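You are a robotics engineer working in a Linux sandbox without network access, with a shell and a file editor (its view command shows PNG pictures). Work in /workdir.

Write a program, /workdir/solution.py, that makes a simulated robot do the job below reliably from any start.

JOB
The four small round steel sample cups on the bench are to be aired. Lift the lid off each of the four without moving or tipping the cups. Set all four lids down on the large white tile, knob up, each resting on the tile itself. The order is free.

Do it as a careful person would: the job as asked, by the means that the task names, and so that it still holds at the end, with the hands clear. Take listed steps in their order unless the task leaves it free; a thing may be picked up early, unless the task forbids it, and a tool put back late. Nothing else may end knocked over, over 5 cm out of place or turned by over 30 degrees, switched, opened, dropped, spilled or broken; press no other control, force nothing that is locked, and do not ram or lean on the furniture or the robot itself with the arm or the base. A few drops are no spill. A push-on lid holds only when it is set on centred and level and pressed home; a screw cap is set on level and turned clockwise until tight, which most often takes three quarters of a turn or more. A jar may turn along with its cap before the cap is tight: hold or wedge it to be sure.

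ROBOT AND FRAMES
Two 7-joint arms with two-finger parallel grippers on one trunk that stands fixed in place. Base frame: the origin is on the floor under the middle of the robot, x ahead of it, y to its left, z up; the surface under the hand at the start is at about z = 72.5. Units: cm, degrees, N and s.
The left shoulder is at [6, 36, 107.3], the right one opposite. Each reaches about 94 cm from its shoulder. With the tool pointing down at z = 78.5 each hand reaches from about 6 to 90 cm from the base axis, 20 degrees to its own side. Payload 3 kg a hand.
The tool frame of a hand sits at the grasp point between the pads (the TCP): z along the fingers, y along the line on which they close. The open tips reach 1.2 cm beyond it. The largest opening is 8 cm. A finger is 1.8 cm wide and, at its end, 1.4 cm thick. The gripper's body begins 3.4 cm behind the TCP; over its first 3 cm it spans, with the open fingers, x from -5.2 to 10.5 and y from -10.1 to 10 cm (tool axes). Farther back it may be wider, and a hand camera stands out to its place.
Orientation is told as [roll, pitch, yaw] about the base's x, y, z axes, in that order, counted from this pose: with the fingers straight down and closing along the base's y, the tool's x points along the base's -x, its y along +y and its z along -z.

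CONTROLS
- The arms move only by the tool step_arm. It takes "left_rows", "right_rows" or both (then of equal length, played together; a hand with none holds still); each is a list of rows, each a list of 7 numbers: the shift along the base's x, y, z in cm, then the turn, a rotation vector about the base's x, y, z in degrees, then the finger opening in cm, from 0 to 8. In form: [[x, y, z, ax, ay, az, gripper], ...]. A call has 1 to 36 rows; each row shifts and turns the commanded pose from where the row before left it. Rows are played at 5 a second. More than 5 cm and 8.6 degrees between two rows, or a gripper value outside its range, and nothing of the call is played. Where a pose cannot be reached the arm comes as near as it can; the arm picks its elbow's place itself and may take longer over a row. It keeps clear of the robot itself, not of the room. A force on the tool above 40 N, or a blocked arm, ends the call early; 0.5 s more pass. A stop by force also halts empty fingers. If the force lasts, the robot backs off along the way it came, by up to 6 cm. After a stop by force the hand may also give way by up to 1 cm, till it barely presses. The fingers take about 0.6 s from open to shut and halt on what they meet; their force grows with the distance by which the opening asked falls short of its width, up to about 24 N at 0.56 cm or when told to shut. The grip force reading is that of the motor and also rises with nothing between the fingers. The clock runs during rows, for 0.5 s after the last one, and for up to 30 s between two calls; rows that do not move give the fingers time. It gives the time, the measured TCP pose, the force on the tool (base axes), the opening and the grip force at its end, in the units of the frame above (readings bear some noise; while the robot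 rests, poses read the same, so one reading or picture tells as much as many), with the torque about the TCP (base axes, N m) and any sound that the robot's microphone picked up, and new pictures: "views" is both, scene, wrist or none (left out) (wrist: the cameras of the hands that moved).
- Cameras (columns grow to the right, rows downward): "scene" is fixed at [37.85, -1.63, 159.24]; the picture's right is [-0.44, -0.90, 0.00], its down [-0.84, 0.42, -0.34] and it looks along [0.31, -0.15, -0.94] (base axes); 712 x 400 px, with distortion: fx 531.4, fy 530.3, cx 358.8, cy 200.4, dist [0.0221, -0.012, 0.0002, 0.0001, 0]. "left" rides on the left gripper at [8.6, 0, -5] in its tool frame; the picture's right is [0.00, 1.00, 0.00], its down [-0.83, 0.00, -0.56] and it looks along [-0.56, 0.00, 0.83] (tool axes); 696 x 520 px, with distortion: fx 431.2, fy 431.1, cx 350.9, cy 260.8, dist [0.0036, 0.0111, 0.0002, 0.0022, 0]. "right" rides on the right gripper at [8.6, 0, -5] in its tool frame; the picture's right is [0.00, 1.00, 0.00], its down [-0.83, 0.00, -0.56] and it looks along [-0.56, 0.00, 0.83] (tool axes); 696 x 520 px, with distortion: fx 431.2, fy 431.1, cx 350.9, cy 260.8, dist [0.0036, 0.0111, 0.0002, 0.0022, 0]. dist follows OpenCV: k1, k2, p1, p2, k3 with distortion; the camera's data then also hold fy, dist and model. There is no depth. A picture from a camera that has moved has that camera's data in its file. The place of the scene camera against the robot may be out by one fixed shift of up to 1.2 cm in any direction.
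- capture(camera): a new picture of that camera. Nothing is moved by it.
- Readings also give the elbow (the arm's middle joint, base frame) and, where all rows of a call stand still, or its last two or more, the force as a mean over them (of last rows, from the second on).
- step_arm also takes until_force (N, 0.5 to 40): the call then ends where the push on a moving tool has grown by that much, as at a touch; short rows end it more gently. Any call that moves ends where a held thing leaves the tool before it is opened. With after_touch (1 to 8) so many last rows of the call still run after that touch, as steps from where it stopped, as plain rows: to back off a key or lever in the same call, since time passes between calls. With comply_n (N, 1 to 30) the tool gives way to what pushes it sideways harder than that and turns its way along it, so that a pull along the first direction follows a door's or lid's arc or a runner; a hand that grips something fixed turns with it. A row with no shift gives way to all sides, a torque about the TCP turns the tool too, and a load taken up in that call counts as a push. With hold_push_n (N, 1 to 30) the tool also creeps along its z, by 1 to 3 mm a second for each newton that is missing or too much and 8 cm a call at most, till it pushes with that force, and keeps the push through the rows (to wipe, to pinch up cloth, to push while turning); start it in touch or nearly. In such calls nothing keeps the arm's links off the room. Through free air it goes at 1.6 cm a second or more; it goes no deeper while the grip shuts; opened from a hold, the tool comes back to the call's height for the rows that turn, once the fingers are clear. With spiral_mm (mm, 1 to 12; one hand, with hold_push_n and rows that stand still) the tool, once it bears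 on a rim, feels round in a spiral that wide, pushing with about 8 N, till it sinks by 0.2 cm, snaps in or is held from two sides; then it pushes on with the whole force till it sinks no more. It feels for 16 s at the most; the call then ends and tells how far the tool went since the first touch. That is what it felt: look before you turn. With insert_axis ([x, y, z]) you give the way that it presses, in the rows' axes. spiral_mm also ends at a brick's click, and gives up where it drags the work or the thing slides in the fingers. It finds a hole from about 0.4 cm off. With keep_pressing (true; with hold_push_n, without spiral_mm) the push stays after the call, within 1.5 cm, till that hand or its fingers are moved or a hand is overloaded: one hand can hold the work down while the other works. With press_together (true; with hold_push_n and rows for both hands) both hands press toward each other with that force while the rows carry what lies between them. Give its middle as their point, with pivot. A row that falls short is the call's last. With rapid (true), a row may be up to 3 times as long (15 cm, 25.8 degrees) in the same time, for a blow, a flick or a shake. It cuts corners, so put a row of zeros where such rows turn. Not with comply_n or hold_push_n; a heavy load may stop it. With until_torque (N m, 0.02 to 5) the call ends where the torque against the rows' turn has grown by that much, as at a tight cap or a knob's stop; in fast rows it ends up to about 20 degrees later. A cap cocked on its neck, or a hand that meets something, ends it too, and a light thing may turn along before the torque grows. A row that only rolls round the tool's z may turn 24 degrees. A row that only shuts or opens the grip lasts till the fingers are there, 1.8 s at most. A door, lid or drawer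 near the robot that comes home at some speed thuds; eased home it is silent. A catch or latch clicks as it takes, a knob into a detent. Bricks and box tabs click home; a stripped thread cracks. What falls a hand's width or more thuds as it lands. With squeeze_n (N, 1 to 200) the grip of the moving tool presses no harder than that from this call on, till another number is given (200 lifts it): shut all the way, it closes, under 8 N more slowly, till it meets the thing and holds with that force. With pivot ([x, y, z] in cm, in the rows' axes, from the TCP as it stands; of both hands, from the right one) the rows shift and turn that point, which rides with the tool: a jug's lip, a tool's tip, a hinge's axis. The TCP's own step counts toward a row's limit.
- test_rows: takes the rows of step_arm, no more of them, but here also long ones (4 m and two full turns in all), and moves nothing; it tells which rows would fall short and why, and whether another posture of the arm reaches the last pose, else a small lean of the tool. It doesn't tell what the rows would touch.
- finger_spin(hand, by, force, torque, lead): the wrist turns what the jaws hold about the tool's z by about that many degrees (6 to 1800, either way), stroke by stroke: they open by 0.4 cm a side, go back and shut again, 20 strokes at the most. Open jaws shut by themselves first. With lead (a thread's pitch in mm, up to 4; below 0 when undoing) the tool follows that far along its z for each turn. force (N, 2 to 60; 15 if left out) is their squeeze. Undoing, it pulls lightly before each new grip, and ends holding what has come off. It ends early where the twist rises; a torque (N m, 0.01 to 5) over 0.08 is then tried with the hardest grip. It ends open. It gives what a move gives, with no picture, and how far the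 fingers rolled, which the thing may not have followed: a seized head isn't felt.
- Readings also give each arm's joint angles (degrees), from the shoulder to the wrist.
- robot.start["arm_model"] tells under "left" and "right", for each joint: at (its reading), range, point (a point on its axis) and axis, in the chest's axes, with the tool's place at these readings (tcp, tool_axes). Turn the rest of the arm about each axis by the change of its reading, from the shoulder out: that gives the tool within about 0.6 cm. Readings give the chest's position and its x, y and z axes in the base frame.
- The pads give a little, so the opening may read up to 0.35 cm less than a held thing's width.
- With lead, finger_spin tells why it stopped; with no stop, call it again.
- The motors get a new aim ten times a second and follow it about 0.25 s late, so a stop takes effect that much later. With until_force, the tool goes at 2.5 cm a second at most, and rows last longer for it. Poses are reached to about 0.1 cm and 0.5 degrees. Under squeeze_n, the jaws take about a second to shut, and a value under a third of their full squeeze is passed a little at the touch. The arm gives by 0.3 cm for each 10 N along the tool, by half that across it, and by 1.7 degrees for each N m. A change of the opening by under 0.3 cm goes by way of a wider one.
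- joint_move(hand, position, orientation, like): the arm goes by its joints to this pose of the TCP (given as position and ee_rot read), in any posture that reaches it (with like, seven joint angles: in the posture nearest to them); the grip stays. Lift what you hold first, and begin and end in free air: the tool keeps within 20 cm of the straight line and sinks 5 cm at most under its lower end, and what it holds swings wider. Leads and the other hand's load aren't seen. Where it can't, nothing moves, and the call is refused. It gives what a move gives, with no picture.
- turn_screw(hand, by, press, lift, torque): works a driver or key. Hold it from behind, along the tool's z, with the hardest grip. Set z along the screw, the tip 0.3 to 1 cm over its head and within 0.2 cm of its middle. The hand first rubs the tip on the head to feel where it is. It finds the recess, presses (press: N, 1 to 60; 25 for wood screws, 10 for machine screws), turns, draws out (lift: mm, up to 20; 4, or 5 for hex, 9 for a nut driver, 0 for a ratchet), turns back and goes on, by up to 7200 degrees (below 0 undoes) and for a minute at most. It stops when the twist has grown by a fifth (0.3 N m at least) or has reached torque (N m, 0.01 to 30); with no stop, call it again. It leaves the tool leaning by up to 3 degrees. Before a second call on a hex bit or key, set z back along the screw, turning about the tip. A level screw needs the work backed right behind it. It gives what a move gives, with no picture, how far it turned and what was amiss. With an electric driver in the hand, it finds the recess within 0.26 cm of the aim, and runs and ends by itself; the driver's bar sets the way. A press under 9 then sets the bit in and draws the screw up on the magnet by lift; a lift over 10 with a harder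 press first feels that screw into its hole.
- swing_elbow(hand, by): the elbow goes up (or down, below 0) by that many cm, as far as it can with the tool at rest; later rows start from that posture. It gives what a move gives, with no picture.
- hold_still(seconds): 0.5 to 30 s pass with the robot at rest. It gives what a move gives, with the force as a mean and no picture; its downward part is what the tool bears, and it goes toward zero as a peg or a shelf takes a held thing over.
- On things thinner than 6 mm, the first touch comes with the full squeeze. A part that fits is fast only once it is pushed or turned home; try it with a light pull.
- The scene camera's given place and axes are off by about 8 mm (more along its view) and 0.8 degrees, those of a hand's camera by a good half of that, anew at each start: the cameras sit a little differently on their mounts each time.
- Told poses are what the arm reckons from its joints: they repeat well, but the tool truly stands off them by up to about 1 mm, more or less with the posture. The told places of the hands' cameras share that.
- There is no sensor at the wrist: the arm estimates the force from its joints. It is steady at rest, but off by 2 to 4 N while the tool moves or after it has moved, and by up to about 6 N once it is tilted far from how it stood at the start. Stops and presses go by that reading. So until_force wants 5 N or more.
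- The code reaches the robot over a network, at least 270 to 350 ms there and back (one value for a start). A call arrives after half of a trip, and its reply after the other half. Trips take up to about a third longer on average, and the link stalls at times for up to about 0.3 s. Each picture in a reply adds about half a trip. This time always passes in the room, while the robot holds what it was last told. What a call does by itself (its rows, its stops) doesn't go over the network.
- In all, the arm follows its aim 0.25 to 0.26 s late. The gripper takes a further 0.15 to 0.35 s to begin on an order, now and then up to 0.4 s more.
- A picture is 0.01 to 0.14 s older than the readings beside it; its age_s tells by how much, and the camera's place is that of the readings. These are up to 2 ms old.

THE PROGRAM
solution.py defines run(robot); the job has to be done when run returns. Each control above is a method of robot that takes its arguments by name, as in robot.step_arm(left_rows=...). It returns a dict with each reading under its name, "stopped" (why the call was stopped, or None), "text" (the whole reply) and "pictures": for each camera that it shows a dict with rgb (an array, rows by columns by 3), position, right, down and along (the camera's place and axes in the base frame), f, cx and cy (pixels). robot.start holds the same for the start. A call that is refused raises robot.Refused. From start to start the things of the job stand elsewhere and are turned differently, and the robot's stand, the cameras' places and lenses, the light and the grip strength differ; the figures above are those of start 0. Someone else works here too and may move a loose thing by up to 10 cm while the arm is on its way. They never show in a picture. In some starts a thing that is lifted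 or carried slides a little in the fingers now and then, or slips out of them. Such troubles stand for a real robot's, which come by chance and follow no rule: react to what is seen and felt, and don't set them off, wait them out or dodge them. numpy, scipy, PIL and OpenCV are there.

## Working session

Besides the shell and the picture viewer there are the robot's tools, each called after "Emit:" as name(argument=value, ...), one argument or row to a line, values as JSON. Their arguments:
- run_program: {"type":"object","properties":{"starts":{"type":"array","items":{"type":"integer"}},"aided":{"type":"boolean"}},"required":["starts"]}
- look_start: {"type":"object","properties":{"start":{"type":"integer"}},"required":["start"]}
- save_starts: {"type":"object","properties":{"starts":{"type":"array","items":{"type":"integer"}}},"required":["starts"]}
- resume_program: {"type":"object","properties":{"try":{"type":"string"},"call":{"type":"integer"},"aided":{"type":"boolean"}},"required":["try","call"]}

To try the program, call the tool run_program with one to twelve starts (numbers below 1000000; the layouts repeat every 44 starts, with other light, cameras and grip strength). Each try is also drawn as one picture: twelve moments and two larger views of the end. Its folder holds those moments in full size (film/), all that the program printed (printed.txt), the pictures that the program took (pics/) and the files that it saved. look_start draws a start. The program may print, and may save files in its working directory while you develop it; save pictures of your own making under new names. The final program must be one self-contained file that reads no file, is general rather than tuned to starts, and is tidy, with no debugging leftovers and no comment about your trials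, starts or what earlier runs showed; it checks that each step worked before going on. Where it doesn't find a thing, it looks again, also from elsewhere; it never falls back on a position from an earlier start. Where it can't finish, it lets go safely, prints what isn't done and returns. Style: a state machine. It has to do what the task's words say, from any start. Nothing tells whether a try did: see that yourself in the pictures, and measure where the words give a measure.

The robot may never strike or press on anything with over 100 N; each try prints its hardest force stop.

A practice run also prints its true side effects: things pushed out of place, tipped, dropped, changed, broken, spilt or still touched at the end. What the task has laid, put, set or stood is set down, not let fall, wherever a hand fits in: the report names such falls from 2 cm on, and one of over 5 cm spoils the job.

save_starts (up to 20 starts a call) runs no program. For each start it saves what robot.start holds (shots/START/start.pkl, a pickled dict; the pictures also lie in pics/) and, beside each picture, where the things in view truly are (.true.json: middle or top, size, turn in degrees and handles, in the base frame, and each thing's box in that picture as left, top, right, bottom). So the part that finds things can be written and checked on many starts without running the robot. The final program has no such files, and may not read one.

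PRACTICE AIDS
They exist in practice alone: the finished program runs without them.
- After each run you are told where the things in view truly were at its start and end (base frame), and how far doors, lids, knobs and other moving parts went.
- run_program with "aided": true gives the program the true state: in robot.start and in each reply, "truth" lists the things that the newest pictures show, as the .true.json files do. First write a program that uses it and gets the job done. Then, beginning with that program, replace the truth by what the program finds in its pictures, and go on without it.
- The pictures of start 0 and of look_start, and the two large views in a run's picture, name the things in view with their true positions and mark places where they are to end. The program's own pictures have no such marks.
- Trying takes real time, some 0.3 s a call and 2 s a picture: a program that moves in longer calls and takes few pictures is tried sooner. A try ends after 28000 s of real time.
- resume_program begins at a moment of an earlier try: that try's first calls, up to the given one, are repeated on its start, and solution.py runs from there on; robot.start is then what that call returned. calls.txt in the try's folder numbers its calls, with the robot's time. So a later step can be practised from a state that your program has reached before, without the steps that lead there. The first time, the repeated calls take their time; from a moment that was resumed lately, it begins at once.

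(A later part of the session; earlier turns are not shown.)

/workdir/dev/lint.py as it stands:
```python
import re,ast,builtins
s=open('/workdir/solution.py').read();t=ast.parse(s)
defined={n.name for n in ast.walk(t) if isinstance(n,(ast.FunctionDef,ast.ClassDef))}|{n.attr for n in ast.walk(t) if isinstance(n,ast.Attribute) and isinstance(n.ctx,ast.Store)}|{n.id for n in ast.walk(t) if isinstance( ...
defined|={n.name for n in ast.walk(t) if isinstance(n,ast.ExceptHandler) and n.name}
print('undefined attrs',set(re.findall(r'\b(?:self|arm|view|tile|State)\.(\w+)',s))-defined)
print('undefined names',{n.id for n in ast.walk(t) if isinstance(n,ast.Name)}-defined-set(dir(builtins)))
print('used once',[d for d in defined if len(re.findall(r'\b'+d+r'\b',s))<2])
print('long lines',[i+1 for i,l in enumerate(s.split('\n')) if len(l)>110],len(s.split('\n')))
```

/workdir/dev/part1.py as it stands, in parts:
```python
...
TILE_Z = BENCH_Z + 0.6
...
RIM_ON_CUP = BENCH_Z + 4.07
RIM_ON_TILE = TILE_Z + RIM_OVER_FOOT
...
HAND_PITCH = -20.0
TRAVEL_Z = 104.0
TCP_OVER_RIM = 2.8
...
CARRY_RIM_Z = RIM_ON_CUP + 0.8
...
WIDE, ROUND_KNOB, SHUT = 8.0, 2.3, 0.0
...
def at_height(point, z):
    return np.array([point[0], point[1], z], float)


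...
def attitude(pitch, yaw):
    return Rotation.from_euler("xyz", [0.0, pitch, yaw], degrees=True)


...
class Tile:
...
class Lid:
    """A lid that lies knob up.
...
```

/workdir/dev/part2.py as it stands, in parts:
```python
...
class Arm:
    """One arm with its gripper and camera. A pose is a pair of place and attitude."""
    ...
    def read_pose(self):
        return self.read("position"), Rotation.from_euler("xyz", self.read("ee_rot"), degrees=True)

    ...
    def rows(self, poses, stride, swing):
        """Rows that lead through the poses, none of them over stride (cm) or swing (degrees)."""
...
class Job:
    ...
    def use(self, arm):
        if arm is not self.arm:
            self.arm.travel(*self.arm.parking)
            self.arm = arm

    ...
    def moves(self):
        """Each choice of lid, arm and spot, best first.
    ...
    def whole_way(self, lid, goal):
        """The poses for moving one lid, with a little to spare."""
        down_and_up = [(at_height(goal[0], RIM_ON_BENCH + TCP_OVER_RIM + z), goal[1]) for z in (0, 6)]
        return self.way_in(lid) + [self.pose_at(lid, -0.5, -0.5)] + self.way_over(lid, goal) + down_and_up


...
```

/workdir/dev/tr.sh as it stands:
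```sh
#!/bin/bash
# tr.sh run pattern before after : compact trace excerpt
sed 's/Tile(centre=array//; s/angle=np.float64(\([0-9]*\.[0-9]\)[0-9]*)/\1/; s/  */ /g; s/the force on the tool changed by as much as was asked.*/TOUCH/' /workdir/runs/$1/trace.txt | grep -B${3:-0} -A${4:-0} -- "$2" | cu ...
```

Emit:
run_program(
  starts=[0,1,2,3,5,7,11,17],
  aided=true,
)

```text
start 0: the program ran to its end; ended at 198 s after 99 calls; force stops 0; side effects: none; picture: runs/017_start0/film.png
truly, at the start (base frame, cm): domed cup lid middle [70.8, 7.8, 77.6], turned -90.0 degrees; large white tile middle [57.4, -28.1, 72.8], turned -90.0 degrees; domed cup lid middle [70.9, 0.8, 77.6], turned -67.0 degrees; domed cup lid middle [71.4, -12.9, 77.6], turned -21.0 degrees; flat cup lid middle [71.5, -26.3, 77.6], turned 25.0 degrees; steel sample cup middle [71.5, -26.3, 74.6], turned 25.0 degrees; bath mains switch middle [74.9, -16.4, 81.3], turned to 0.0 degrees (shut 0.0, open 90.0); amber rubber tube middle [64.8, 22.1, 72.9]; steel sample cup middle [70.8, 7.8, 74.6], turned -90.0 degrees; bath temperature dial middle [74.5, -3.5, 81.3], turned to 0.0 degrees (shut 0.0, open 260.0); steel sample cup middle [71.4, -12.9, 74.6], turned -21.0 degrees; steel sample cup middle [70.9, 0.8, 74.6], turned -67.0 degrees; knobbed hole cap middle [84.8, 3.2, 95.6], turned -89.0 degrees; pipette plunger middle [72.8, 16.5, 73.8], slid to -0.0 (shut 0.0, open 1.2); wide steel ring middle [84.8, 3.2, 95.0], turned -89.0 degrees; narrow steel ring middle [84.8, 3.2, 95.0], turned -89.0 degrees
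truly, at the end (base frame, cm): domed cup lid middle [54.9, -19.7, 74.3], turned -94.0 degrees; large white tile middle [57.4, -28.1, 72.8], turned -90.0 degrees; domed cup lid middle [60.1, -25.2, 74.3], turned -66.0 degrees; domed cup lid middle [55.3, -31.1, 74.3], turned -21.0 degrees; flat cup lid middle [59.9, -36.5, 74.3], turned 23.0 degrees; bath mains switch middle [74.9, -16.4, 81.3], turned to 0.0 degrees (shut 0.0, open 90.0); knobbed hole cap middle [85.2, -19.5, 95.6], turned -89.0 degrees; wide steel ring middle [85.2, -19.5, 95.0], turned -89.0 degrees; narrow steel ring middle [85.2, -19.5, 95.0], turned -89.0 degrees; steel sample cup middle [71.5, -26.3, 74.6], turned 25.0 degrees; steel sample cup middle [71.4, -12.9, 74.6], turned -21.0 degrees; knobbed hole cap middle [85.0, -8.2, 95.6], turned -89.0 degrees; wide steel ring middle [85.0, -8.2, 95.0], turned -89.0 degrees; narrow steel ring middle [85.0, -8.2, 95.0], turned -89.0 degrees; bath temperature dial middle [74.5, -3.5, 81.3], turned to 0.0 degrees (shut 0.0, open 260.0); green vial box middle [90.7, -14.9, 100.8], turned -124.0 degrees
truly, parts that move: bath mains switch turns from 0 (shut) to 90 (open) degrees: 0 at the start, 0 to 0 on the way, 0 at the end; bath temperature dial turns from 0 (shut) to 260 (open) degrees: 0 at the start, 0 to 0 on the way, 0 at the end; pipette plunger slides from 0 (shut) to 12 (open) mm: -0 at the start, -0 to -0 on the way, -0 at the end; hot plate dial turns from 0 (shut) to 270 (open) degrees: 0 at the start, 0 to 0 on the way, 0 at the end
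DROP edge 15.0 [([62.9, -25.3, 74.3], 0)]
DROP onlid 34.0 [([59.9, -36.5, 74.3], 0)]
Done: all four lids rest on the tile, knob up.

start 1: the program ran to its end; ended at 203 s after 99 calls; force stops 0; side effects: none; picture: runs/017_start1/film.png
truly, at the start (base frame, cm): domed cup lid middle [65.8, 7.8, 77.6], turned -90.0 degrees; large white tile middle [52.5, -25.3, 72.8], turned -95.0 degrees; domed cup lid middle [65.9, 0.8, 77.6], turned -67.0 degrees; domed cup lid middle [66.4, -12.9, 77.6], turned -21.0 degrees; flat cup lid middle [66.5, -26.3, 77.6], turned 25.0 degrees; pipette plunger middle [67.8, 16.5, 73.8], slid to -0.0 (shut 0.0, open 1.2); amber rubber tube middle [59.8, 22.1, 72.9]; steel sample cup middle [65.8, 7.8, 74.6], turned -90.0 degrees; pipette middle [79.6, 18.8, 73.3], turned 15.0 degrees; bagged buffer salt bottle middle [70.3, 32.2, 75.8], turned -88.0 degrees; narrow steel ring middle [79.8, 3.2, 95.0], turned -89.0 degrees; wide steel ring middle [79.8, 3.2, 95.0], turned -89.0 degrees; knobbed hole cap middle [79.8, 3.2, 95.6], turned -89.0 degrees; steel sample cup middle [65.9, 0.8, 74.6], turned -67.0 degrees; bath temperature dial middle [69.5, -3.5, 81.3], turned to 0.0 degrees (shut 0.0, open 260.0); white carrier bag middle [86.8, 28.8, 81.4]
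truly, at the end (base frame, cm): domed cup lid middle [50.7, -16.6, 74.3], turned -82.0 degrees; large white tile middle [52.5, -25.3, 72.8], turned -95.0 degrees; domed cup lid middle [49.3, -27.7, 74.3], turned -60.0 degrees; domed cup lid middle [54.6, -22.5, 74.3], turned -22.0 degrees; flat cup lid middle [54.4, -34.0, 74.3], turned 28.0 degrees; bath mains switch middle [69.9, -16.4, 81.3], turned to 0.0 degrees (shut 0.0, open 90.0); knobbed hole cap middle [80.2, -19.5, 95.6], turned -89.0 degrees; wide steel ring middle [80.2, -19.5, 95.0], turned -89.0 degrees; narrow steel ring middle [80.2, -19.5, 95.0], turned -89.0 degrees; steel sample cup middle [66.5, -26.3, 74.6], turned 25.0 degrees; black vial cap middle [82.8, -15.4, 100.3], turned -60.0 degrees; steel sample cup middle [66.4, -12.9, 74.6], turned -21.0 degrees; knobbed hole cap middle [80.0, -8.2, 95.6], turned -89.0 degrees; wide steel ring middle [80.0, -8.2, 95.0], turned -89.0 degrees; narrow steel ring middle [80.0, -8.2, 95.0], turned -89.0 degrees; bath temperature dial middle [69.5, -3.5, 81.3], turned to 0.0 degrees (shut 0.0, open 260.0)
truly, parts that move: pipette plunger slides from 0 (shut) to 12 (open) mm: -0 at the start, -0 to -0 on the way, -0 at the end; bath temperature dial turns from 0 (shut) to 260 (open) degrees: 0 at the start, 0 to 0 on the way, 0 at the end; bath mains switch turns from 0 (shut) to 90 (open) degrees: 0 at the start, 0 to 0 on the way, 0 at the end
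DROP cup 1.3 [([65.1, -13.1, 77.9], 3)]
DROP onlid 37.2 [([55.5, -27.6, 74.5], 3)]
Done: all four lids rest on the tile, knob up.

start 2: the program ran to its end; ended at 196 s after 98 calls; force stops 0; side effects: none; picture: runs/017_start2/film.png
truly, at the start (base frame, cm): domed cup lid middle [65.8, 12.8, 77.6], turned -90.0 degrees; large white tile middle [49.5, -15.2, 72.8], turned -87.0 degrees; domed cup lid middle [65.9, 5.8, 77.6], turned -67.0 degrees; domed cup lid middle [66.4, -7.9, 77.6], turned -21.0 degrees; flat cup lid middle [66.5, -21.3, 77.6], turned 25.0 degrees; knobbed hole cap middle [79.8, 8.2, 95.6], turned -89.0 degrees; wide steel ring middle [79.8, 8.2, 95.0], turned -89.0 degrees; narrow steel ring middle [79.8, 8.2, 95.0], turned -89.0 degrees; steel sample cup middle [65.8, 12.8, 74.6], turned -90.0 degrees; bath temperature dial middle [69.5, 1.5, 81.3], turned to 0.0 degrees (shut 0.0, open 260.0); pipette plunger middle [67.8, 21.5, 73.8], slid to -0.0 (shut 0.0, open 1.2); steel sample cup middle [65.9, 5.8, 74.6], turned -67.0 degrees; amber rubber tube middle [59.8, 27.1, 72.9]; steel sample cup middle [66.5, -21.3, 74.6], turned 25.0 degrees; pipette middle [79.6, 23.8, 73.3], turned 15.0 degrees; knobbed hole cap middle [80.0, -3.2, 95.6], turned -89.0 degrees
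truly, at the end (base frame, cm): domed cup lid middle [46.3, -7.0, 74.3], turned -99.0 degrees; large white tile middle [49.5, -15.2, 72.8], turned -87.0 degrees; domed cup lid middle [51.6, -12.3, 74.3], turned -66.0 degrees; domed cup lid middle [46.6, -17.6, 74.3], turned -26.0 degrees; flat cup lid middle [51.3, -24.0, 74.3], turned -2.0 degrees; bath mains switch middle [69.9, -11.4, 81.3], turned to 0.0 degrees (shut 0.0, open 90.0); knobbed hole cap middle [80.2, -14.5, 95.6], turned -89.0 degrees; wide steel ring middle [80.2, -14.5, 95.0], turned -89.0 degrees; narrow steel ring middle [80.2, -14.5, 95.0], turned -89.0 degrees; steel sample cup middle [66.5, -21.3, 74.6], turned 25.0 degrees; steel sample cup middle [66.4, -7.9, 74.6], turned -21.0 degrees; bath temperature dial middle [69.5, 1.5, 81.3], turned to 0.0 degrees (shut 0.0, open 260.0); knobbed hole cap middle [80.0, -3.2, 95.6], turned -89.0 degrees; wide steel ring middle [80.0, -3.2, 95.0], turned -89.0 degrees; narrow steel ring middle [80.0, -3.2, 95.0], turned -89.0 degrees; black vial cap middle [84.8, -6.9, 100.3], turned -90.0 degrees
truly, parts that move: bath temperature dial turns from 0 (shut) to 260 (open) degrees: 0 at the start, 0 to 0 on the way, 0 at the end; pipette plunger slides from 0 (shut) to 12 (open) mm: -0 at the start, -0 to -0 on the way, -0 at the end; bath mains switch turns from 0 (shut) to 90 (open) degrees: 0 at the start, 0 to 0 on the way, 0 at the end
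DROP edge 10.6 [([56.1, -19.1, 74.3], 0)]
DROP onlid 28.9 [([52.3, -18.3, 74.6], 7)]
Done: all four lids rest on the tile, knob up.

start 3: the program ran to its end; ended at 206 s after 100 calls; force stops 0; side effects: none; picture: runs/017_start3/film.png
truly, at the start (base frame, cm): domed cup lid middle [75.8, 7.8, 77.6], turned -90.0 degrees; large white tile middle [60.6, -17.0, 72.8], turned 75.0 degrees; domed cup lid middle [75.9, 0.8, 77.6], turned -67.0 degrees; domed cup lid middle [76.4, -12.9, 77.6], turned -21.0 degrees; flat cup lid middle [76.5, -26.3, 77.6], turned 25.0 degrees; amber rubber tube middle [69.8, 22.1, 72.9]; steel sample cup middle [75.8, 7.8, 74.6], turned -90.0 degrees; pipette plunger middle [77.8, 16.5, 73.8], slid to -0.0 (shut 0.0, open 1.2); knobbed hole cap middle [89.8, 3.2, 95.6], turned -89.0 degrees; wide steel ring middle [89.8, 3.2, 95.0], turned -89.0 degrees; narrow steel ring middle [89.8, 3.2, 95.0], turned -89.0 degrees; bath temperature dial middle [79.5, -3.5, 81.3], turned to 0.0 degrees (shut 0.0, open 260.0); steel sample cup middle [75.9, 0.8, 74.6], turned -67.0 degrees; pipette middle [89.6, 18.8, 73.3], turned 15.0 degrees; bagged buffer salt bottle middle [80.3, 32.2, 75.8], turned -88.0 degrees; knobbed hole cap middle [90.0, -8.2, 95.6], turned -89.0 degrees
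truly, at the end (base frame, cm): domed cup lid middle [60.3, -8.7, 74.3], turned -120.0 degrees; large white tile middle [60.6, -17.0, 72.8], turned 75.0 degrees; domed cup lid middle [63.7, -15.1, 74.3], turned -67.0 degrees; domed cup lid middle [56.9, -19.2, 74.3], turned -22.0 degrees; flat cup lid middle [60.1, -26.3, 74.3], turned 25.0 degrees; bath mains switch middle [79.9, -16.4, 81.3], turned to 0.0 degrees (shut 0.0, open 90.0); bath temperature dial middle [79.5, -3.5, 81.3], turned to 0.0 degrees (shut 0.0, open 260.0); knobbed hole cap middle [90.2, -19.5, 95.6], turned -89.0 degrees; wide steel ring middle [90.2, -19.5, 95.0], turned -89.0 degrees; narrow steel ring middle [90.2, -19.5, 95.0], turned -89.0 degrees; steel sample cup middle [76.5, -12.9, 74.6], turned -21.0 degrees; knobbed hole cap middle [90.0, -8.2, 95.6], turned -89.0 degrees; wide steel ring middle [90.0, -8.2, 95.0], turned -89.0 degrees; narrow steel ring middle [90.0, -8.2, 95.0], turned -89.0 degrees; steel sample cup middle [76.5, -26.3, 74.6], turned 25.0 degrees; black vial cap middle [94.8, -11.9, 100.3], turned -90.0 degrees
truly, parts that move: pipette plunger slides from 0 (shut) to 12 (open) mm: -0 at the start, -0 to -0 on the way, -0 at the end; bath temperature dial turns from 0 (shut) to 260 (open) degrees: 0 at the start, 0 to 0 on the way, 0 at the end; bath mains switch turns from 0 (shut) to 90 (open) degrees: 0 at the start, 0 to 0 on the way, 0 at the end
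DROP cup 2.1 [([74.1, -12.9, 77.9], 0)]
DROP onlid 27.2 [([62.4, -22.4, 74.7], 9)]
Done: all four lids rest on the tile, knob up.

start 5: the program ran to its end; ended at 366 s after 160 calls; force stops 0; side effects: none; picture: runs/017_start5/film.png
truly, at the start (base frame, cm): domed cup lid middle [65.8, 22.8, 77.6], turned -90.0 degrees; large white tile middle [50.4, 4.4, 72.8], turned 71.0 degrees; domed cup lid middle [65.9, 15.8, 77.6], turned -67.0 degrees; domed cup lid middle [66.4, 2.1, 77.6], turned -21.0 degrees; flat cup lid middle [66.5, -11.3, 77.6], turned 25.0 degrees; knobbed hole cap middle [79.8, 18.2, 95.6], turned -89.0 degrees; wide steel ring middle [79.8, 18.2, 95.0], turned -89.0 degrees; narrow steel ring middle [79.8, 18.2, 95.0], turned -89.0 degrees; bath temperature dial middle [69.5, 11.5, 81.3], turned to 0.0 degrees (shut 0.0, open 260.0); steel sample cup middle [65.8, 22.8, 74.6], turned -90.0 degrees; pipette plunger middle [67.8, 31.5, 73.8], slid to -0.0 (shut 0.0, open 1.2); wide steel ring middle [80.0, 6.8, 95.0], turned -89.0 degrees; narrow steel ring middle [80.0, 6.8, 95.0], turned -89.0 degrees; bath mains switch middle [69.9, -1.4, 81.3], turned to 0.0 degrees (shut 0.0, open 90.0); steel sample cup middle [66.5, -11.3, 74.6], turned 25.0 degrees; wide steel ring middle [80.2, -4.5, 95.0], turned -89.0 degrees
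truly, at the end (base frame, cm): domed cup lid middle [53.6, 6.2, 74.3], turned -109.0 degrees; large white tile middle [50.4, 4.4, 72.8], turned 71.0 degrees; domed cup lid middle [46.1, 2.6, 74.3], turned -67.0 degrees; domed cup lid middle [50.8, 13.1, 74.3], turned -21.0 degrees; flat cup lid middle [49.8, -4.5, 74.3], turned 25.0 degrees; bath temperature dial middle [69.5, 11.5, 81.3], turned to 0.0 degrees (shut 0.0, open 260.0); bath mains switch middle [69.9, -1.4, 81.3], turned to 0.0 degrees (shut 0.0, open 90.0); wide steel ring middle [80.0, 6.8, 95.0], turned -89.0 degrees; narrow steel ring middle [80.0, 6.8, 95.0], turned -89.0 degrees; steel sample cup middle [66.4, 2.1, 74.6], turned -21.0 degrees; wide steel ring middle [80.2, -4.5, 95.0], turned -89.0 degrees; steel sample cup middle [65.9, 15.8, 74.6], turned -67.0 degrees; knobbed hole cap middle [79.8, 18.2, 95.6], turned -89.0 degrees; wide steel ring middle [79.8, 18.2, 95.0], turned -89.0 degrees; narrow steel ring middle [79.8, 18.2, 95.0], turned -89.0 degrees; steel sample cup middle [66.5, -11.3, 74.6], turned 25.0 degrees
truly, parts that move: bath temperature dial turns from 0 (shut) to 260 (open) degrees: 0 at the start, 0 to 0 on the way, 0 at the end; pipette plunger slides from 0 (shut) to 12 (open) mm: -0 at the start, -0 to -0 on the way, -0 at the end; bath mains switch turns from 0 (shut) to 90 (open) degrees: 0 at the start, 0 to 0 on the way, 0 at the end; hot plate dial turns from 0 (shut) to 270 (open) degrees: 0 at the start, 0 to 0 on the way, 0 at the end
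DROP edge 14.6 [([55.3, -7.0, 74.1], 9)]
DROP onlid 28.4 [([49.9, 1.3, 75.3], 26)]
Trying again: the lid is not where it was seen.
Done: all four lids rest on the tile, knob up.

start 7: the program ran to its end; ended at 219 s after 105 calls; force stops 0; side effects: none; picture: runs/017_start7/film.png
truly, at the start (base frame, cm): domed cup lid middle [50.8, 17.8, 77.6], turned -90.0 degrees; large white tile middle [35.6, -2.0, 72.8], turned 90.0 degrees; domed cup lid middle [50.9, 10.8, 77.6], turned -67.0 degrees; domed cup lid middle [51.4, -2.9, 77.6], turned -21.0 degrees; flat cup lid middle [51.5, -16.3, 77.6], turned 25.0 degrees; knobbed hole cap middle [65.2, -9.5, 95.6], turned -89.0 degrees; wide steel ring middle [65.2, -9.5, 95.0], turned -89.0 degrees; narrow steel ring middle [65.2, -9.5, 95.0], turned -89.0 degrees; knobbed hole cap middle [64.8, 13.2, 95.6], turned -89.0 degrees; wide steel ring middle [64.8, 13.2, 95.0], turned -89.0 degrees; narrow steel ring middle [64.8, 13.2, 95.0], turned -89.0 degrees; bath temperature dial middle [54.5, 6.5, 81.3], turned to 0.0 degrees (shut 0.0, open 260.0); steel sample cup middle [50.8, 17.8, 74.6], turned -90.0 degrees; green vial box middle [70.7, -4.9, 100.8], turned -124.0 degrees; steel sample cup middle [50.9, 10.8, 74.6], turned -67.0 degrees; vial box lid middle [70.7, -4.9, 106.8], turned to -0.0 degrees (shut 0.0, open 160.0)
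truly, at the end (base frame, cm): domed cup lid middle [33.2, 6.2, 74.3], turned -87.0 degrees; large white tile middle [35.6, -2.0, 72.8], turned 90.0 degrees; domed cup lid middle [38.2, 0.7, 74.3], turned -68.0 degrees; domed cup lid middle [38.2, -10.5, 74.3], turned -21.0 degrees; flat cup lid middle [33.1, -5.2, 74.3], turned 25.0 degrees; black vial cap middle [41.0, 56.7, 77.0], turned -50.0 degrees; black vial cap middle [42.1, 60.9, 77.0], turned -90.0 degrees; glass sample vial middle [41.0, 56.7, 75.0], turned -50.0 degrees; bath mains switch middle [54.9, -6.4, 81.3], turned to 0.0 degrees (shut 0.0, open 90.0); bath temperature dial middle [54.5, 6.5, 81.3], turned to 0.0 degrees (shut 0.0, open 260.0); knobbed hole cap middle [65.0, 1.8, 95.6], turned -89.0 degrees; wide steel ring middle [65.0, 1.8, 95.0], turned -89.0 degrees; narrow steel ring middle [65.0, 1.8, 95.0], turned -89.0 degrees; steel sample cup middle [51.4, -2.9, 74.6], turned -21.0 degrees; knobbed hole cap middle [65.2, -9.5, 95.6], turned -89.0 degrees; wide steel ring middle [65.2, -9.5, 95.0], turned -89.0 degrees
truly, parts that move: bath temperature dial turns from 0 (shut) to 260 (open) degrees: 0 at the start, 0 to 0 on the way, 0 at the end; vial box lid turns from 0 (shut) to 160 (open) degrees: -0 at the start, -0 to -0 on the way, -0 at the end; pipette plunger slides from 0 (shut) to 12 (open) mm: -0 at the start, -0 to -0 on the way, -0 at the end; hot plate dial turns from 0 (shut) to 270 (open) degrees: 0 at the start, 0 to 0 on the way, 0 at the end; bath mains switch turns from 0 (shut) to 90 (open) degrees: 0 at the start, 0 to 0 on the way, 0 at the end
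DROP edge 10.8 [([41.7, -7.5, 74.3], 0)]
Trying again: the lid is not under the hand.
DROP onlid 25.9 [([31.5, -0.1, 74.6], 7)]
Done: all four lids rest on the tile, knob up.

start 11: the program ran to its end; ended at 208 s after 105 calls; force stops 0; side effects: none; picture: runs/017_start11/film.png
truly, at the start (base frame, cm): domed cup lid middle [75.8, 7.8, 77.6], turned -90.0 degrees; large white tile middle [59.6, -24.4, 72.8], turned 63.0 degrees; domed cup lid middle [75.9, 0.8, 77.6], turned -67.0 degrees; domed cup lid middle [76.4, -12.9, 77.6], turned -21.0 degrees; flat cup lid middle [76.5, -26.3, 77.6], turned 25.0 degrees; amber rubber tube middle [59.1, 65.7, 72.9]; black vial cap middle [67.1, 50.9, 77.0], turned -90.0 degrees; black vial cap middle [66.0, 46.7, 77.0], turned -50.0 degrees; glass sample vial middle [67.1, 50.9, 75.0], turned -90.0 degrees; glass sample vial middle [66.0, 46.7, 75.0], turned -50.0 degrees; bath mains switch middle [79.9, -16.4, 81.3], turned to 0.0 degrees (shut 0.0, open 90.0); steel sample cup middle [76.5, -26.3, 74.6], turned 25.0 degrees; steel sample cup middle [76.4, -12.9, 74.6], turned -21.0 degrees; bath temperature dial middle [79.5, -3.5, 81.3], turned to 0.0 degrees (shut 0.0, open 260.0)
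truly, at the end (base frame, cm): domed cup lid middle [61.4, -15.9, 74.3], turned -120.0 degrees; large white tile middle [59.6, -24.4, 72.8], turned 64.0 degrees; domed cup lid middle [56.4, -25.9, 74.3], turned -65.0 degrees; domed cup lid middle [58.6, -33.5, 74.3], turned -20.0 degrees; flat cup lid middle [76.5, -26.3, 77.6], turned 26.0 degrees; bath mains switch middle [79.9, -16.4, 81.3], turned to 0.0 degrees (shut 0.0, open 90.0); steel sample cup middle [76.5, -26.3, 74.6], turned 25.0 degrees; steel sample cup middle [76.4, -12.9, 74.6], turned -21.0 degrees; bath temperature dial middle [79.5, -3.5, 81.3], turned to 0.0 degrees (shut 0.0, open 260.0); wide steel ring middle [90.0, -8.2, 95.0], turned -89.0 degrees; narrow steel ring middle [90.0, -8.2, 95.0], turned -89.0 degrees; steel sample cup middle [75.9, 0.8, 74.6], turned -67.0 degrees
truly, parts that move: bath mains switch turns from 0 (shut) to 90 (open) degrees: 0 at the start, 0 to 0 on the way, 0 at the end; bath temperature dial turns from 0 (shut) to 260 (open) degrees: 0 at the start, 0 to 0 on the way, 0 at the end; pipette plunger slides from 0 (shut) to 12 (open) mm: -0 at the start, -0 to -0 on the way, -0 at the end
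DROP cup 0.4 [([76.5, -26.3, 77.6], 0)]
DROP edge 16.1 [([67.5, -26.6, 74.1], 9)]
DROP onlid 36.6 [([54.6, -28.7, 74.4], 3)]
Not done: the lid at x 76, y -26 does not rest on the tile.

start 17: the program ran to its end; ended at 430 s after 174 calls; force stops 0; side effects: none; picture: runs/017_start17/film.png
truly, at the start (base frame, cm): domed cup lid middle [75.8, 22.8, 77.6], turned -90.0 degrees; large white tile middle [58.8, -6.8, 72.8], turned 87.0 degrees; domed cup lid middle [75.9, 15.8, 77.6], turned -67.0 degrees; domed cup lid middle [76.4, 2.1, 77.6], turned -21.0 degrees; flat cup lid middle [76.5, -11.3, 77.6], turned 25.0 degrees; steel sample cup middle [75.8, 22.8, 74.6], turned -90.0 degrees; amber rubber tube middle [69.8, 37.1, 72.9]; bath temperature dial middle [79.5, 11.5, 81.3], turned to 0.0 degrees (shut 0.0, open 260.0); steel sample cup middle [75.9, 15.8, 74.6], turned -67.0 degrees; pipette plunger middle [77.8, 31.5, 73.8], slid to -0.0 (shut 0.0, open 1.2); narrow steel ring middle [89.8, 18.2, 95.0], turned -89.0 degrees; wide steel ring middle [89.8, 18.2, 95.0], turned -89.0 degrees; knobbed hole cap middle [89.8, 18.2, 95.6], turned -89.0 degrees; bath mains switch middle [79.9, -1.4, 81.3], turned to 0.0 degrees (shut 0.0, open 90.0); steel sample cup middle [76.5, -11.3, 74.6], turned 25.0 degrees; knobbed hole cap middle [90.2, -4.5, 95.6], turned -89.0 degrees
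truly, at the end (base frame, cm): large white tile middle [58.8, -6.8, 72.8], turned 87.0 degrees; domed cup lid middle [56.3, -9.6, 74.3], turned -89.0 degrees; domed cup lid middle [71.9, 2.6, 75.7], turned 39.0 degrees; flat cup lid middle [60.8, -15.2, 74.3], turned 25.0 degrees; knobbed hole cap middle [90.0, 6.8, 95.6], turned -89.0 degrees; wide steel ring middle [90.0, 6.8, 95.0], turned -89.0 degrees; narrow steel ring middle [90.0, 6.8, 95.0], turned -89.0 degrees; knobbed hole cap middle [90.2, -4.5, 95.6], turned -89.0 degrees; wide steel ring middle [90.2, -4.5, 95.0], turned -89.0 degrees; narrow steel ring middle [90.2, -4.5, 95.0], turned -89.0 degrees; black vial cap middle [94.8, 3.1, 100.3], turned -90.0 degrees; knobbed hole cap middle [89.8, 18.2, 95.6], turned -89.0 degrees; wide steel ring middle [89.8, 18.2, 95.0], turned -89.0 degrees; narrow steel ring middle [89.8, 18.2, 95.0], turned -89.0 degrees; vial box lid middle [95.7, 0.1, 106.8], turned to -0.0 degrees (shut 0.0, open 160.0); green vial box middle [95.7, 0.1, 100.8], turned -124.0 degrees
truly, parts that move: bath temperature dial turns from 0 (shut) to 260 (open) degrees: 0 at the start, 0 to 0 on the way, 0 at the end; pipette plunger slides from 0 (shut) to 12 (open) mm: -0 at the start, -0 to -0 on the way, -0 at the end; bath mains switch turns from 0 (shut) to 90 (open) degrees: 0 at the start, 0 to 0 on the way, 0 at the end; hot plate dial turns from 0 (shut) to 270 (open) degrees: 0 at the start, 0 to 0 on the way, 0 at the end; vial box lid turns from 0 (shut) to 160 (open) degrees: -0 at the start, -0 to -0 on the way, -0 at the end
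DROP cup 3.2 [([71.9, 2.6, 75.7], 73)]
Trying again: the lid is not where it was seen.
DROP onlid 34.8 [([53.7, -4.0, 74.4], 2)]
Trying again: the lid is not where it was seen.
Trying again: the lid lies a little way from where it was seen.
Trying again: the lid is not where it was seen.
Trying again: the lid is not where it was seen.
Trying again: the lid lies a little way from where it was seen.
Trying again: the lid lies a little way from where it was seen.
Trying again: the lid is not where it was seen.
Trying again: the lid lies a little way from where it was seen.
Not done: the lid at x 76, y 2 does not rest on the tile.
```

```bash
cd /workdir && cat > dev/st.sh <<'EOF'
#!/bin/bash
# st.sh run pattern : state lines only
grep -E "^(${2:-survey|choose|approach|aim})" /workdir/runs/$1/trace.txt | sed 's/Tile(centre=array(\[\([^]]*\), *73.1 *\]), angle=[^ ]*) /T(\1) /; s/  */ /g; s/, 0.0\]/]/g; s/76.57/C/g; s/73.37/T/g; s/72.77/B/g; s/\([0-9]\.[0-9]\)[0-9]/\1/g; s/, / /g' | cut -c1-200
EOF
chmod +x dev/st.sh; dev/st.sh 017_start11 "choose"; echo; dev/st.sh 017_start17 "choose|approach"; echo; dev/st.sh 017_start5 "choose|approach"; echo; dev/st.sh 017_start7 "choose|approach|aim"
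```

```text
choose => APPROACH right T( 59.6 -24.4) [[76.6 -12.8 C] [76.1 1.0 C] [76.6 -26.2 C] [76.0 7.9 C]] [ 76.6 -26.2 C 0. ]
choose => APPROACH right T( 59.7 -24.3) [[76.5 -12.7 C] [76.0 1.0 C] [76.7 -26.1 C] [76.0 7.9 C]] [ 76.5 -12.7 C 0. ]
choose => APPROACH right T( 59.7 -24.3) [[76.0 1.0 C] [76.7 -26.1 C] [66.9 -26.9 73.1 10.3] [76.0 7.9 C]] [ 66.9 -26.9 73.1 10.3]
choose => APPROACH right T( 59.6 -24.3) [[76.0 0.9 C] [76.7 -26.1 C] [58.0 -32.9 T] [76.0 7.9 C]] [76.0 0.9 C 0. ]
choose => APPROACH right T( 59.6 -24.3) [[76.7 -26.1 C] [54.6 -28.3 74.1 18.4] [58.2 -33.2 T] [76.0 7.9 C]] [ 54.6 -28.3 74.1 18.4]
choose => APPROACH left T( 59.7 -24.3) [[76.7 -26.1 C] [56.5 -25.8 T] [58.7 -33.4 T] [76.0 7.9 C]] [76.0 7.9 C 0. ]
choose => FINISH left T( 59.2 -24.0) [[61.0 -15.6 T] [76.1 -25.8 C] [56.1 -25.5 T] [58.4 -33.1 T]] [75.7 7.8 C 0. ]

choose => APPROACH right T(58.6 -6.6) [[76.4 2.2 C] [75.8 15.9 C] [76.4 -11.1 C] [75.7 22.8 C]] [ 76.4 -11.1 C 0. ]
approach => AIM right T(58.6 -6.6) [[76.4 2.2 C] [75.8 15.9 C] [75.7 22.8 C]] [ 76.5 -11.1 C 0. ]
choose => APPROACH right T(58.6 -6.7 ) [[76.2 2.2 C] [75.8 15.9 C] [60.8 -15.1 T] [75.7 22.8 C]] [76.2 2.2 C 0. ]
approach => AIM right T(58.6 -6.7 ) [[75.8 15.9 C] [60.8 -15.1 T] [75.7 22.8 C]] [76.4 2.1 C 0. ]
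choose => APPROACH left T(58.6 -6.6) [[60.7 -15.1 T] [75.8 15.9 C] [75.7 22.9 C]] [75.8 15.9 C 0. ]
approach => AIM left T(58.6 -6.6) [[60.7 -15.1 T] [75.7 22.9 C]] [76.0 15.8 C 0. ]
choose => APPROACH left T(58.9  -6.7) [[76.0 22.8 C] [78.2 33.9 73.4 17.5] [73.5 -0.0 B] [60.9 -15.2 T]] [78.2 33.9 73.4 17.5]
approach => SURVEY left T(58.9  -6.7) [[76.0 22.8 C] [73.5 -0.0 B] [60.9 -15.2 T]] [78.2 33.9 73.4 17.5]
choose => APPROACH left T(58.9 -6.7) [[76.0 22.7 C] [78.2 33.9 73.5 19.3] [60.9 -15.2 T] [56.0 -9.3 T]] [76.0 22.7 C 0. ]
approach => AIM left T(58.9 -6.7) [[78.2 33.9 73.5 19.3] [60.9 -15.2 T] [56.0 -9.3 T]] [76.0 22.8 C 0. ]
choose => APPROACH left T(58.9 -6.7) [[53.7 -3.9 73.7 8.4] [56.0 -9.2 T] [61.0 -15.2 T] [78.2 33.9 73.5 19.3]] [53.7 -3.9 73.7 8.4]
approach => AIM left T(58.9 -6.7) [[56.0 -9.2 T] [61.0 -15.2 T] [78.2 33.9 73.5 19.3]] [54.0 -3.9 T 0. ]
choose => APPROACH left T(58.8 -6.7) [[56.9 1.6 T] [56.4 -9.5 T] [60.9 -15.2 T] [78.2 33.9 73.5 19.3]] [78.2 33.9 73.5 19.3]
approach => SURVEY left T(58.8 -6.7) [[56.9 1.6 T] [56.4 -9.5 T] [60.9 -15.2 T]] [78.2 33.9 73.5 19.3]
choose => APPROACH left T(58.9 -6.7) [[56.4 -9.5 T] [56.9 1.6 T] [61.0 -15.2 T] [75.1 4.9 73.3 13.9]] [75.1 4.9 73.3 13.9]
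approach => CHOOSE left T(58.9 -6.7) [[56.4 -9.5 T] [56.9 1.6 T] [61.0 -15.2 T] [75.6 2.4 73.1 9.3]] [75.1 4.9 73.3 13.9]
choose => APPROACH left T(58.9 -6.7) [[56.4 -9.5 T] [56.9 1.6 T] [61.0 -15.2 T] [75.6 2.4 73.1 9.3]] [75.6 2.4 73.1 9.3]
approach => SURVEY left T(58.9 -6.7) [[56.4 -9.5 T] [56.9 1.6 T] [61.0 -15.2 T]] [75.6 2.4 73.1 9.3]
choose => APPROACH left T(58.8 -6.7) [[78.2 33.9 73.5 18.6] [60.9 -15.2 T] [56.9 1.6 T] [56.4 -9.5 T]] [78.2 33.9 73.5 18.6]
approach => SURVEY left T(58.8 -6.7) [[60.9 -15.2 T] [56.9 1.6 T] [56.4 -9.5 T]] [78.2 33.9 73.5 18.6]
choose => APPROACH left T(58.9 -6.7) [[56.5 -9.5 T] [56.9 1.6 T] [61.0 -15.1 T] [75.1 5.0 73.3 13.4]] [75.1 5.0 73.3 13.4]
approach => CHOOSE left T(58.9 -6.7) [[56.5 -9.5 T] [56.9 1.6 T] [61.0 -15.1 T] [75.6 2.4 72.9 4.2]] [75.1 5.0 73.3 13.4]
choose => APPROACH left T(58.9 -6.7) [[56.5 -9.5 T] [56.9 1.6 T] [61.0 -15.1 T] [75.6 2.4 72.9 4.2]] [75.6 2.4 72.9 4.2]
approach => CHOOSE left T(58.9 -6.7) [[56.5 -9.5 T] [56.9 1.6 T] [61.0 -15.1 T] [72.7 2.8 C]] [75.6 2.4 72.9 4.2]
choose => APPROACH left T(58.9 -6.7) [[56.5 -9.5 T] [56.9 1.6 T] [61.0 -15.1 T] [72.7 2.8 C]] [72.7 2.8 C 0. ]
approach => SURVEY left T(58.9 -6.7) [[56.5 -9.5 T] [56.9 1.6 T] [61.0 -15.1 T]] [72.7 2.8 C 0. ]
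choose => APPROACH left T(58.9 -6.7) [[56.9 1.6 T] [56.5 -9.5 T] [61.0 -15.2 T] [75.1 5.0 73.3 14.3]] [75.1 5.0 73.3 14.3]
approach => CHOOSE left T(58.9 -6.7) [[56.9 1.6 T] [56.5 -9.5 T] [61.0 -15.2 T] [75.6 2.4 72.9 3.7]] [75.1 5.0 73.3 14.3]
choose => FINISH left T(58.9 -6.7) [[56.9 1.6 T] [56.5 -9.5 T] [61.0 -15.2 T] [75.6 2.4 72.9 3.7]] [75.1 5.0 73.3 14.3]

choose => APPROACH left T(50.1 4.4) [[66.2 2.0 C] [65.8 15.7 C] [66.2 -11.3 C] [65.7 22.6 C]] [66.2 2.0 C 0. ]
approach => AIM left T(50.1 4.4) [[65.8 15.7 C] [66.2 -11.3 C] [65.7 22.6 C]] [66.3 2.1 C 0. ]
choose => APPROACH left T(50.1 4.4) [[65.8 15.7 C] [66.2 -11.3 C] [65.7 22.6 C] [54.7 -6.8 73.0 7.6]] [54.7 -6.8 73.0 7.6 ]
approach => AIM left T(50.1 4.4) [[65.8 15.7 C] [66.2 -11.3 C] [65.7 22.6 C]] [54.9 -6.8 73.0 7.1]
choose => APPROACH left T(50.1 4.4 ) [[65.8 15.7 C] [66.2 -11.4 C] [49.4 -4.3 T] [65.8 22.6 C]] [65.8 15.7 C 0. ]
approach => AIM left T(50.1 4.4 ) [[66.2 -11.4 C] [49.4 -4.3 T] [65.8 22.6 C]] [65.8 15.8 C 0. ]
choose => APPROACH left T(50.1 4.4) [[66.2 -11.4 C] [46.7 2.5 T] [49.4 -4.3 T] [65.8 22.6 C]] [65.8 22.6 C 0. ]
approach => AIM left T(50.1 4.4) [[66.2 -11.4 C] [46.7 2.5 T] [49.4 -4.3 T]] [65.7 22.7 C 0. ]
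choose => APPROACH left T(50.1 4.3) [[49.3 -4.6 T] [49.4 1.2 74.3 24.8] [46.6 2.5 T] [66.4 -11.4 C]] [49.4 1.2 74.3 24.8]
approach => SURVEY left T(50.1 4.3) [[49.3 -4.6 T] [46.6 2.5 T] [66.4 -11.4 C]] [49.4 1.2 74.3 24.8]
choose => APPROACH left T(50.2 4.3) [[49.3 -4.6 T] [46.7 2.5 T] [49.4 1.2 74.3 25.0] [66.4 -11.4 C]] [49.3 -4.6 T 0. ]
approach => AIM left T(50.2 4.3) [[46.7 2.5 T] [49.4 1.2 74.3 25.0] [66.4 -11.4 C]] [49.5 -4.5 T 0. ]
choose => APPROACH left T(50.1 4.3) [[50.6 13.0 T] [49.6 1.7 74.3 24.6] [46.6 2.5 T] [66.2 -11.4 C]] [49.6 1.7 74.3 24.6 ]
approach => AIM left T(50.1 4.3) [[50.6 13.0 T] [46.6 2.5 T] [66.2 -11.4 C]] [50.0 1.7 74.1 20.5]
choose => APPROACH left T(50.1 4.3) [[51.8 6.0 T] [66.2 -11.4 C] [50.7 13.0 T] [45.9 2.5 T]] [51.8 6.0 T 0. ]
approach => AIM left T(50.1 4.3) [[66.2 -11.4 C] [50.7 13.0 T] [45.9 2.5 T]] [51.8 6.1 T 0. ]
choose => APPROACH left T(50.1 4.3) [[53.4 6.2 T] [50.7 13.0 T] [66.2 -11.4 C] [45.9 2.5 T]] [ 66.2 -11.4 C 0. ]
approach => AIM left T(50.1 4.3) [[53.4 6.2 T] [50.7 13.0 T] [45.9 2.5 T]] [ 66.4 -11.2 C 0. ]
choose => FINISH left T(50.1 4.3) [[53.5 6.2 T] [50.7 13.0 T] [45.9 2.5 T] [49.6 -4.5 T]] [ 66.4 -11.2 C 0. ]

choose => APPROACH right T(35.5 -2.0) [[51.4 -3.0 C] [50.9 10.6 C] [51.4 -16.4 C] [50.9 17.6 C]] [51.4 -3.0 C 0. ]
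approach => AIM right T(35.5 -2.0) [[50.9 10.6 C] [51.4 -16.4 C] [50.9 17.6 C]] [51.4 -2.8 C 0. ]
aim => GRASP right T(35.5 -2.0) [[50.9 10.6 C] [51.4 -16.4 C] [50.9 17.6 C]] [51.3 -2.7 C 0. ]
choose => APPROACH right T(35.5 -2.0) [[51.0 10.6 C] [51.4 -16.4 C] [50.9 17.5 C] [41.7 -7.5 T]] [41.7 -7.5 T 0. ]
approach => AIM right T(35.5 -2.0) [[51.0 10.6 C] [51.4 -16.4 C] [50.9 17.5 C]] [41.3 -7.4 73.5 3.1]
aim => SURVEY right T(35.5 -2.0) [[51.0 10.6 C] [51.4 -16.4 C] [50.9 17.5 C]] [41.2 -7.4 73.4 1.6]
choose => APPROACH right T(35.5 -2.0) [[51.0 10.7 C] [51.4 -16.4 C] [50.9 17.6 C] [41.6 -7.6 T]] [ 51.4 -16.4 C 0. ]
approach => AIM right T(35.5 -2.0) [[51.0 10.7 C] [50.9 17.6 C] [41.6 -7.6 T]] [ 51.4 -16.2 C 0. ]
aim => GRASP right T(35.5 -2.0) [[51.0 10.7 C] [50.9 17.6 C] [41.6 -7.6 T]] [ 51.4 -16.1 C 0. ]
choose => APPROACH right T(35.5 -2.0) [[51.0 10.7 C] [50.9 17.6 C] [33.0 -5.0 T] [41.7 -7.6 T]] [51.0 10.7 C 0. ]
approach => AIM right T(35.5 -2.0) [[50.9 17.6 C] [33.0 -5.0 T] [41.7 -7.6 T]] [50.8 10.8 C 0. ]
aim => GRASP right T(35.5 -2.0) [[50.9 17.6 C] [33.0 -5.0 T] [41.7 -7.6 T]] [50.8 10.9 C 0. ]
choose => APPROACH right T(35.5 -2.1 ) [[38.1 0.6 T] [50.8 17.5 C] [41.0 -7.7 73.6 7.5] [32.9 -5.0 T]] [50.8 17.5 C 0. ]
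approach => AIM right T(35.5 -2.1 ) [[38.1 0.6 T] [41.0 -7.7 73.6 7.5] [32.9 -5.0 T]] [50.7 17.8 C 0. ]
aim => GRASP right T(35.5 -2.1 ) [[38.1 0.6 T] [41.0 -7.7 73.6 7.5] [32.9 -5.0 T]] [50.7 17.8 C 0. ]
choose => APPROACH right T(35.5 -2.0) [[38.2 0.6 T] [31.2 -0.1 73.9 13.7] [41.6 -7.5 T] [33.0 -5.1 T]] [31.2 -0.1 73.9 13.7]
approach => AIM right T(35.5 -2.0) [[38.2 0.6 T] [41.6 -7.5 T] [33.0 -5.1 T]] [31.4 -0.0 73.6 6.3]
aim => GRASP right T(35.5 -2.0) [[38.2 0.6 T] [41.6 -7.5 T] [33.0 -5.1 T]] [31.4 -0.0 73.6 6.8]
choose => APPROACH right T(35.5 -2.0) [[38.2 0.6 T] [33.3 6.0 T] [41.7 -7.6 T] [33.0 -5.2 T]] [41.7 -7.6 T 0. ]
approach => AIM right T(35.5 -2.0) [[38.2 0.6 T] [33.3 6.0 T] [33.0 -5.2 T]] [41.6 -7.4 T 0. ]
aim => GRASP right T(35.5 -2.0) [[38.2 0.6 T] [33.3 6.0 T] [33.0 -5.2 T]] [41.5 -7.4 T 0. ]
choose => FINISH right T(35.5 -2.0) [[38.2 0.6 T] [38.1 -10.6 T] [33.3 6.0 T] [33.0 -5.2 T]] [41.5 -7.4 T 0. ]
```

```bash
cd /workdir && grep -E "^(play|unwind) right" runs/017_start11/trace.txt | sed 's/  */ /g' | cut -c1-170 | (head -3; echo ...; tail -4); tail -12 runs/017_start11/calls.txt | cut -c1-600; dev/tr.sh 017_start7 "aim => SURVEY" 3 0 200
```

```text
play right 4.2 [ 30. -52.02 104.02] [-0.1 0. 0.1] 8.0 [ 0.5 1.8 -0.4] [-14.2 -50.4 -19.2 164.2 -16.2 65.4 -19.9] []
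play right 12.0 [ 54.99 -21.26 104.04] [ 0.2 0. -26.8] 8.0 [-0.2 0.5 -0.7] [ 0.3 -4.4 16.1 128.3 1.7 55.8 42.3] []
unwind right 12.0 [ 54.99 -21.26 104.04] [ 0.2 0. -26.8] 8.0 [-0.2 0.5 -0.7] [ 0.3 -4.4 16.1 128.3 1.7 55.8 42.3] []
...
94 187.6 s step_arm
95 191.8 s step_arm
96 192.2 s capture
97 195.3 s step_arm
98 196.8 s step_arm
99 198.3 s step_arm
100 201.2 s step_arm
101 201.5 s capture
102 206.5 s test_rows
103 206.9 s test_rows
104 207.3 s test_rows
105 207.7 s test_rows
play right 51.0 [38.67 -7.69 85.18] [ 0.2 -20. 0.7] 2.29 [0.4 0.9 0.9] [-72.6 -13.8 114.4 157.5 -27.3 2. 70.5] []
approach => AIM right ([35.56, -2.08, 73.1 ]), 89.7) [[51.0, 10.68, 76.57, 0.0], [51.46, -16.46, 76.57, 0.0], [50.9, 17.59, 76.57, 0.0]] [41.33 -7.44 73.5 3.19]
play right 54.3 [40.69 -7.6 78.92] [ 0.2 -20. 0.7] 2.29 [-0.3 0.5 -0.1] [-97.3 -26.8 138.8 152.4 -22. -8.2 68.3] []
aim => SURVEY right ([35.56, -2.08, 73.1 ]), 89.7) [[51.0, 10.68, 76.57, 0.0], [51.46, -16.46, 76.57, 0.0], [50.9, 17.59, 76.57, 0.0]] [41.22 -7.41 73.43 1.61]
```

```bash
cd /workdir && grep -E "^(play|unwind) right" runs/017_start11/trace.txt | sed 's/  */ /g' | cut -c1-150 > /tmp/r.txt; sed -n '4,9p' /tmp/r.txt; echo; tail -5 /tmp/r.txt; ls runs/017_start7/pics | head -30 | tr '\n' ' '; grep -n "54\.[0-9] s\|55\.[0-9] s" runs/017_start7/calls.txt
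```

```text
play right 18.9 [ 59.6 -6.32 104.06] [-0.2 0.1 0.5] 8.0 [-0.3 0.9 -0.1] [ 9.7 13.5 20.8 106.5 -5.5 61.2 32.2] []
play right 27.4 [ 73.74 -26.37 88.37] [ -0.1 -20.1 1.5] 2.37 [-0.5 0.8 1.1] [ 1.4 30.9 6.3 111.4 -15.8 18.4 18.9] []
play right 30.1 [ 76.22 -26.09 82.13] [ -0.1 -19.9 1. ] 2.37 [-0.6 0.4 -0.5] [ 3.4 41.6 4. 103.5 -16.6 15.7 20.2] []
play right 33.4 [ 76.56 -26.09 79.4 ] [ -0.1 -19.9 1. ] 2.37 [-0.4 0.5 0.1] [ 4.1 45.4 3.1 101.5 -16.8 13.9 20.6] []
play right 34.9 [ 76.55 -26.09 79.38] [ -0.1 -19.9 1. ] 1.04 [0.1 0.4 0. ] [ 4.1 45.4 3.1 101.5 -16.8 13.9 20.6] []
play right 36.5 [ 76.19 -26.15 80.9 ] [ -0.1 -19.9 1. ] 1.04 [-0.1 0.9 -1.1] [ 3.8 43. 3.5 103.2 -16.7 14.6 20.3] []

play right 158.8 [ 56.26 -25.69 76.13] [ -0.2 -20.2 0.9] 2.34 [-0.6 0.1 -1.4] [ -9. 33.1 11.3 128.2 -100.4 5.8 97.9] []
play right 160.2 [ 56.21 -25.69 79.08] [ -0.2 -20.2 1. ] 2.34 [-0.3 0. -1.6] [ -9.4 27.9 11.5 132.3 -89.9 5.1 87.9] []
play right 162.7 [ 54.64 -24.47 103.91] [0.4 0. 1. ] 7.96 [0.2 1. 0.8] [-43.1 -10.7 54.8 130.5 11. 56.2 4. ] []
unwind right 166.2 [ 54.6 -24.48 103.95] [0.4 0.1 0.9] 7.96 [-1.2 1.7 -0.7] [ 6.1 -6.2 6.9 130.7 1.3 55.5 11.4] []
play right 173.3 [ 29.93 -51.94 103.96] [0. 0. 0.] 7.96 [ 0.5 1.5 -0.1] [-14.9 -50.4 -18.5 164.5 -15.6 65.3 -20.3] []
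000_left.json 000_left.png 000_right.json 000_right.png 000_scene.json 000_scene.png 004_scene.json 004_scene.png 006_right.json 006_right.png 010_right.json 010_right.png 013_right.json 013_right.png 020_right.json 020_right.png 025_right.json 025_right.png 031_right.json 031_right.png 033_right.json 033_right.png 036_right.json 036_right.png 042_right.json 042_right.png 044_right.json 044_right.png 051_right.json 051_right.png 25:25 54.3 s step_arm
26:26 54.7 s capture
73:73 154.3 s step_arm
```

```bash
cd /workdir && cat > dev/x1.py <<'EOF'


def run(robot):
    def mk(n,s):
        a=Arm.__new__(Arm); a.robot,a.name,a.side=robot,n,s; a.shoulder=np.array([6.,36*s,0]); a.parking=(np.array([30.0, 52.0*s, TRAVEL_Z]), attitude(0, 0)); a.reply=robot.hold_still(seconds=0.5); a.pose=a.read_pose(); a.opening=WIDE; return a
    j=Job.__new__(Job); j.robot=robot; j.arms=[mk("right",-1),mk("left",1)]; j.arm=j.arms[1]; j.tried=[]
    j.tile=Tile(np.array([59.2,-24.0,TILE_Z]),63.5)
    j.cups=[Lid(np.array([x,y,RIM_ON_CUP])) for x,y in ((76.6,-12.8),(76.1,1),(76.6,-26.2),(76,7.9))]
    lid=Lid(np.array([76.1,-25.8,RIM_ON_CUP]))
    j.lids=[lid]+[Lid(np.array([x,y,RIM_ON_TILE])) for x,y in ((61,-15.6),(56.1,-25.5),(58.4,-33.1))]
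    for k in range(2):
        for lid,arm,spot in j.moves():
            for turn in (0,-30*arm.side):
                goal = at_height(spot, CARRY_RIM_Z + TCP_OVER_RIM), attitude(HAND_PITCH, j.heading + turn)
                print(arm.name,turn,robot.test_rows(**{f"{arm.name}_rows": arm.rows(j.whole_way(lid,goal), 200.0, 180.0)})["text"][:420])
        j.use(j.arms[0])
EOF
cat dev/part1.py dev/part2.py dev/x1.py > solution.py && python dev/lint.py
```

```text
undefined attrs set()
undefined names set()
used once ['k']
long lines [912, 922] 924
```

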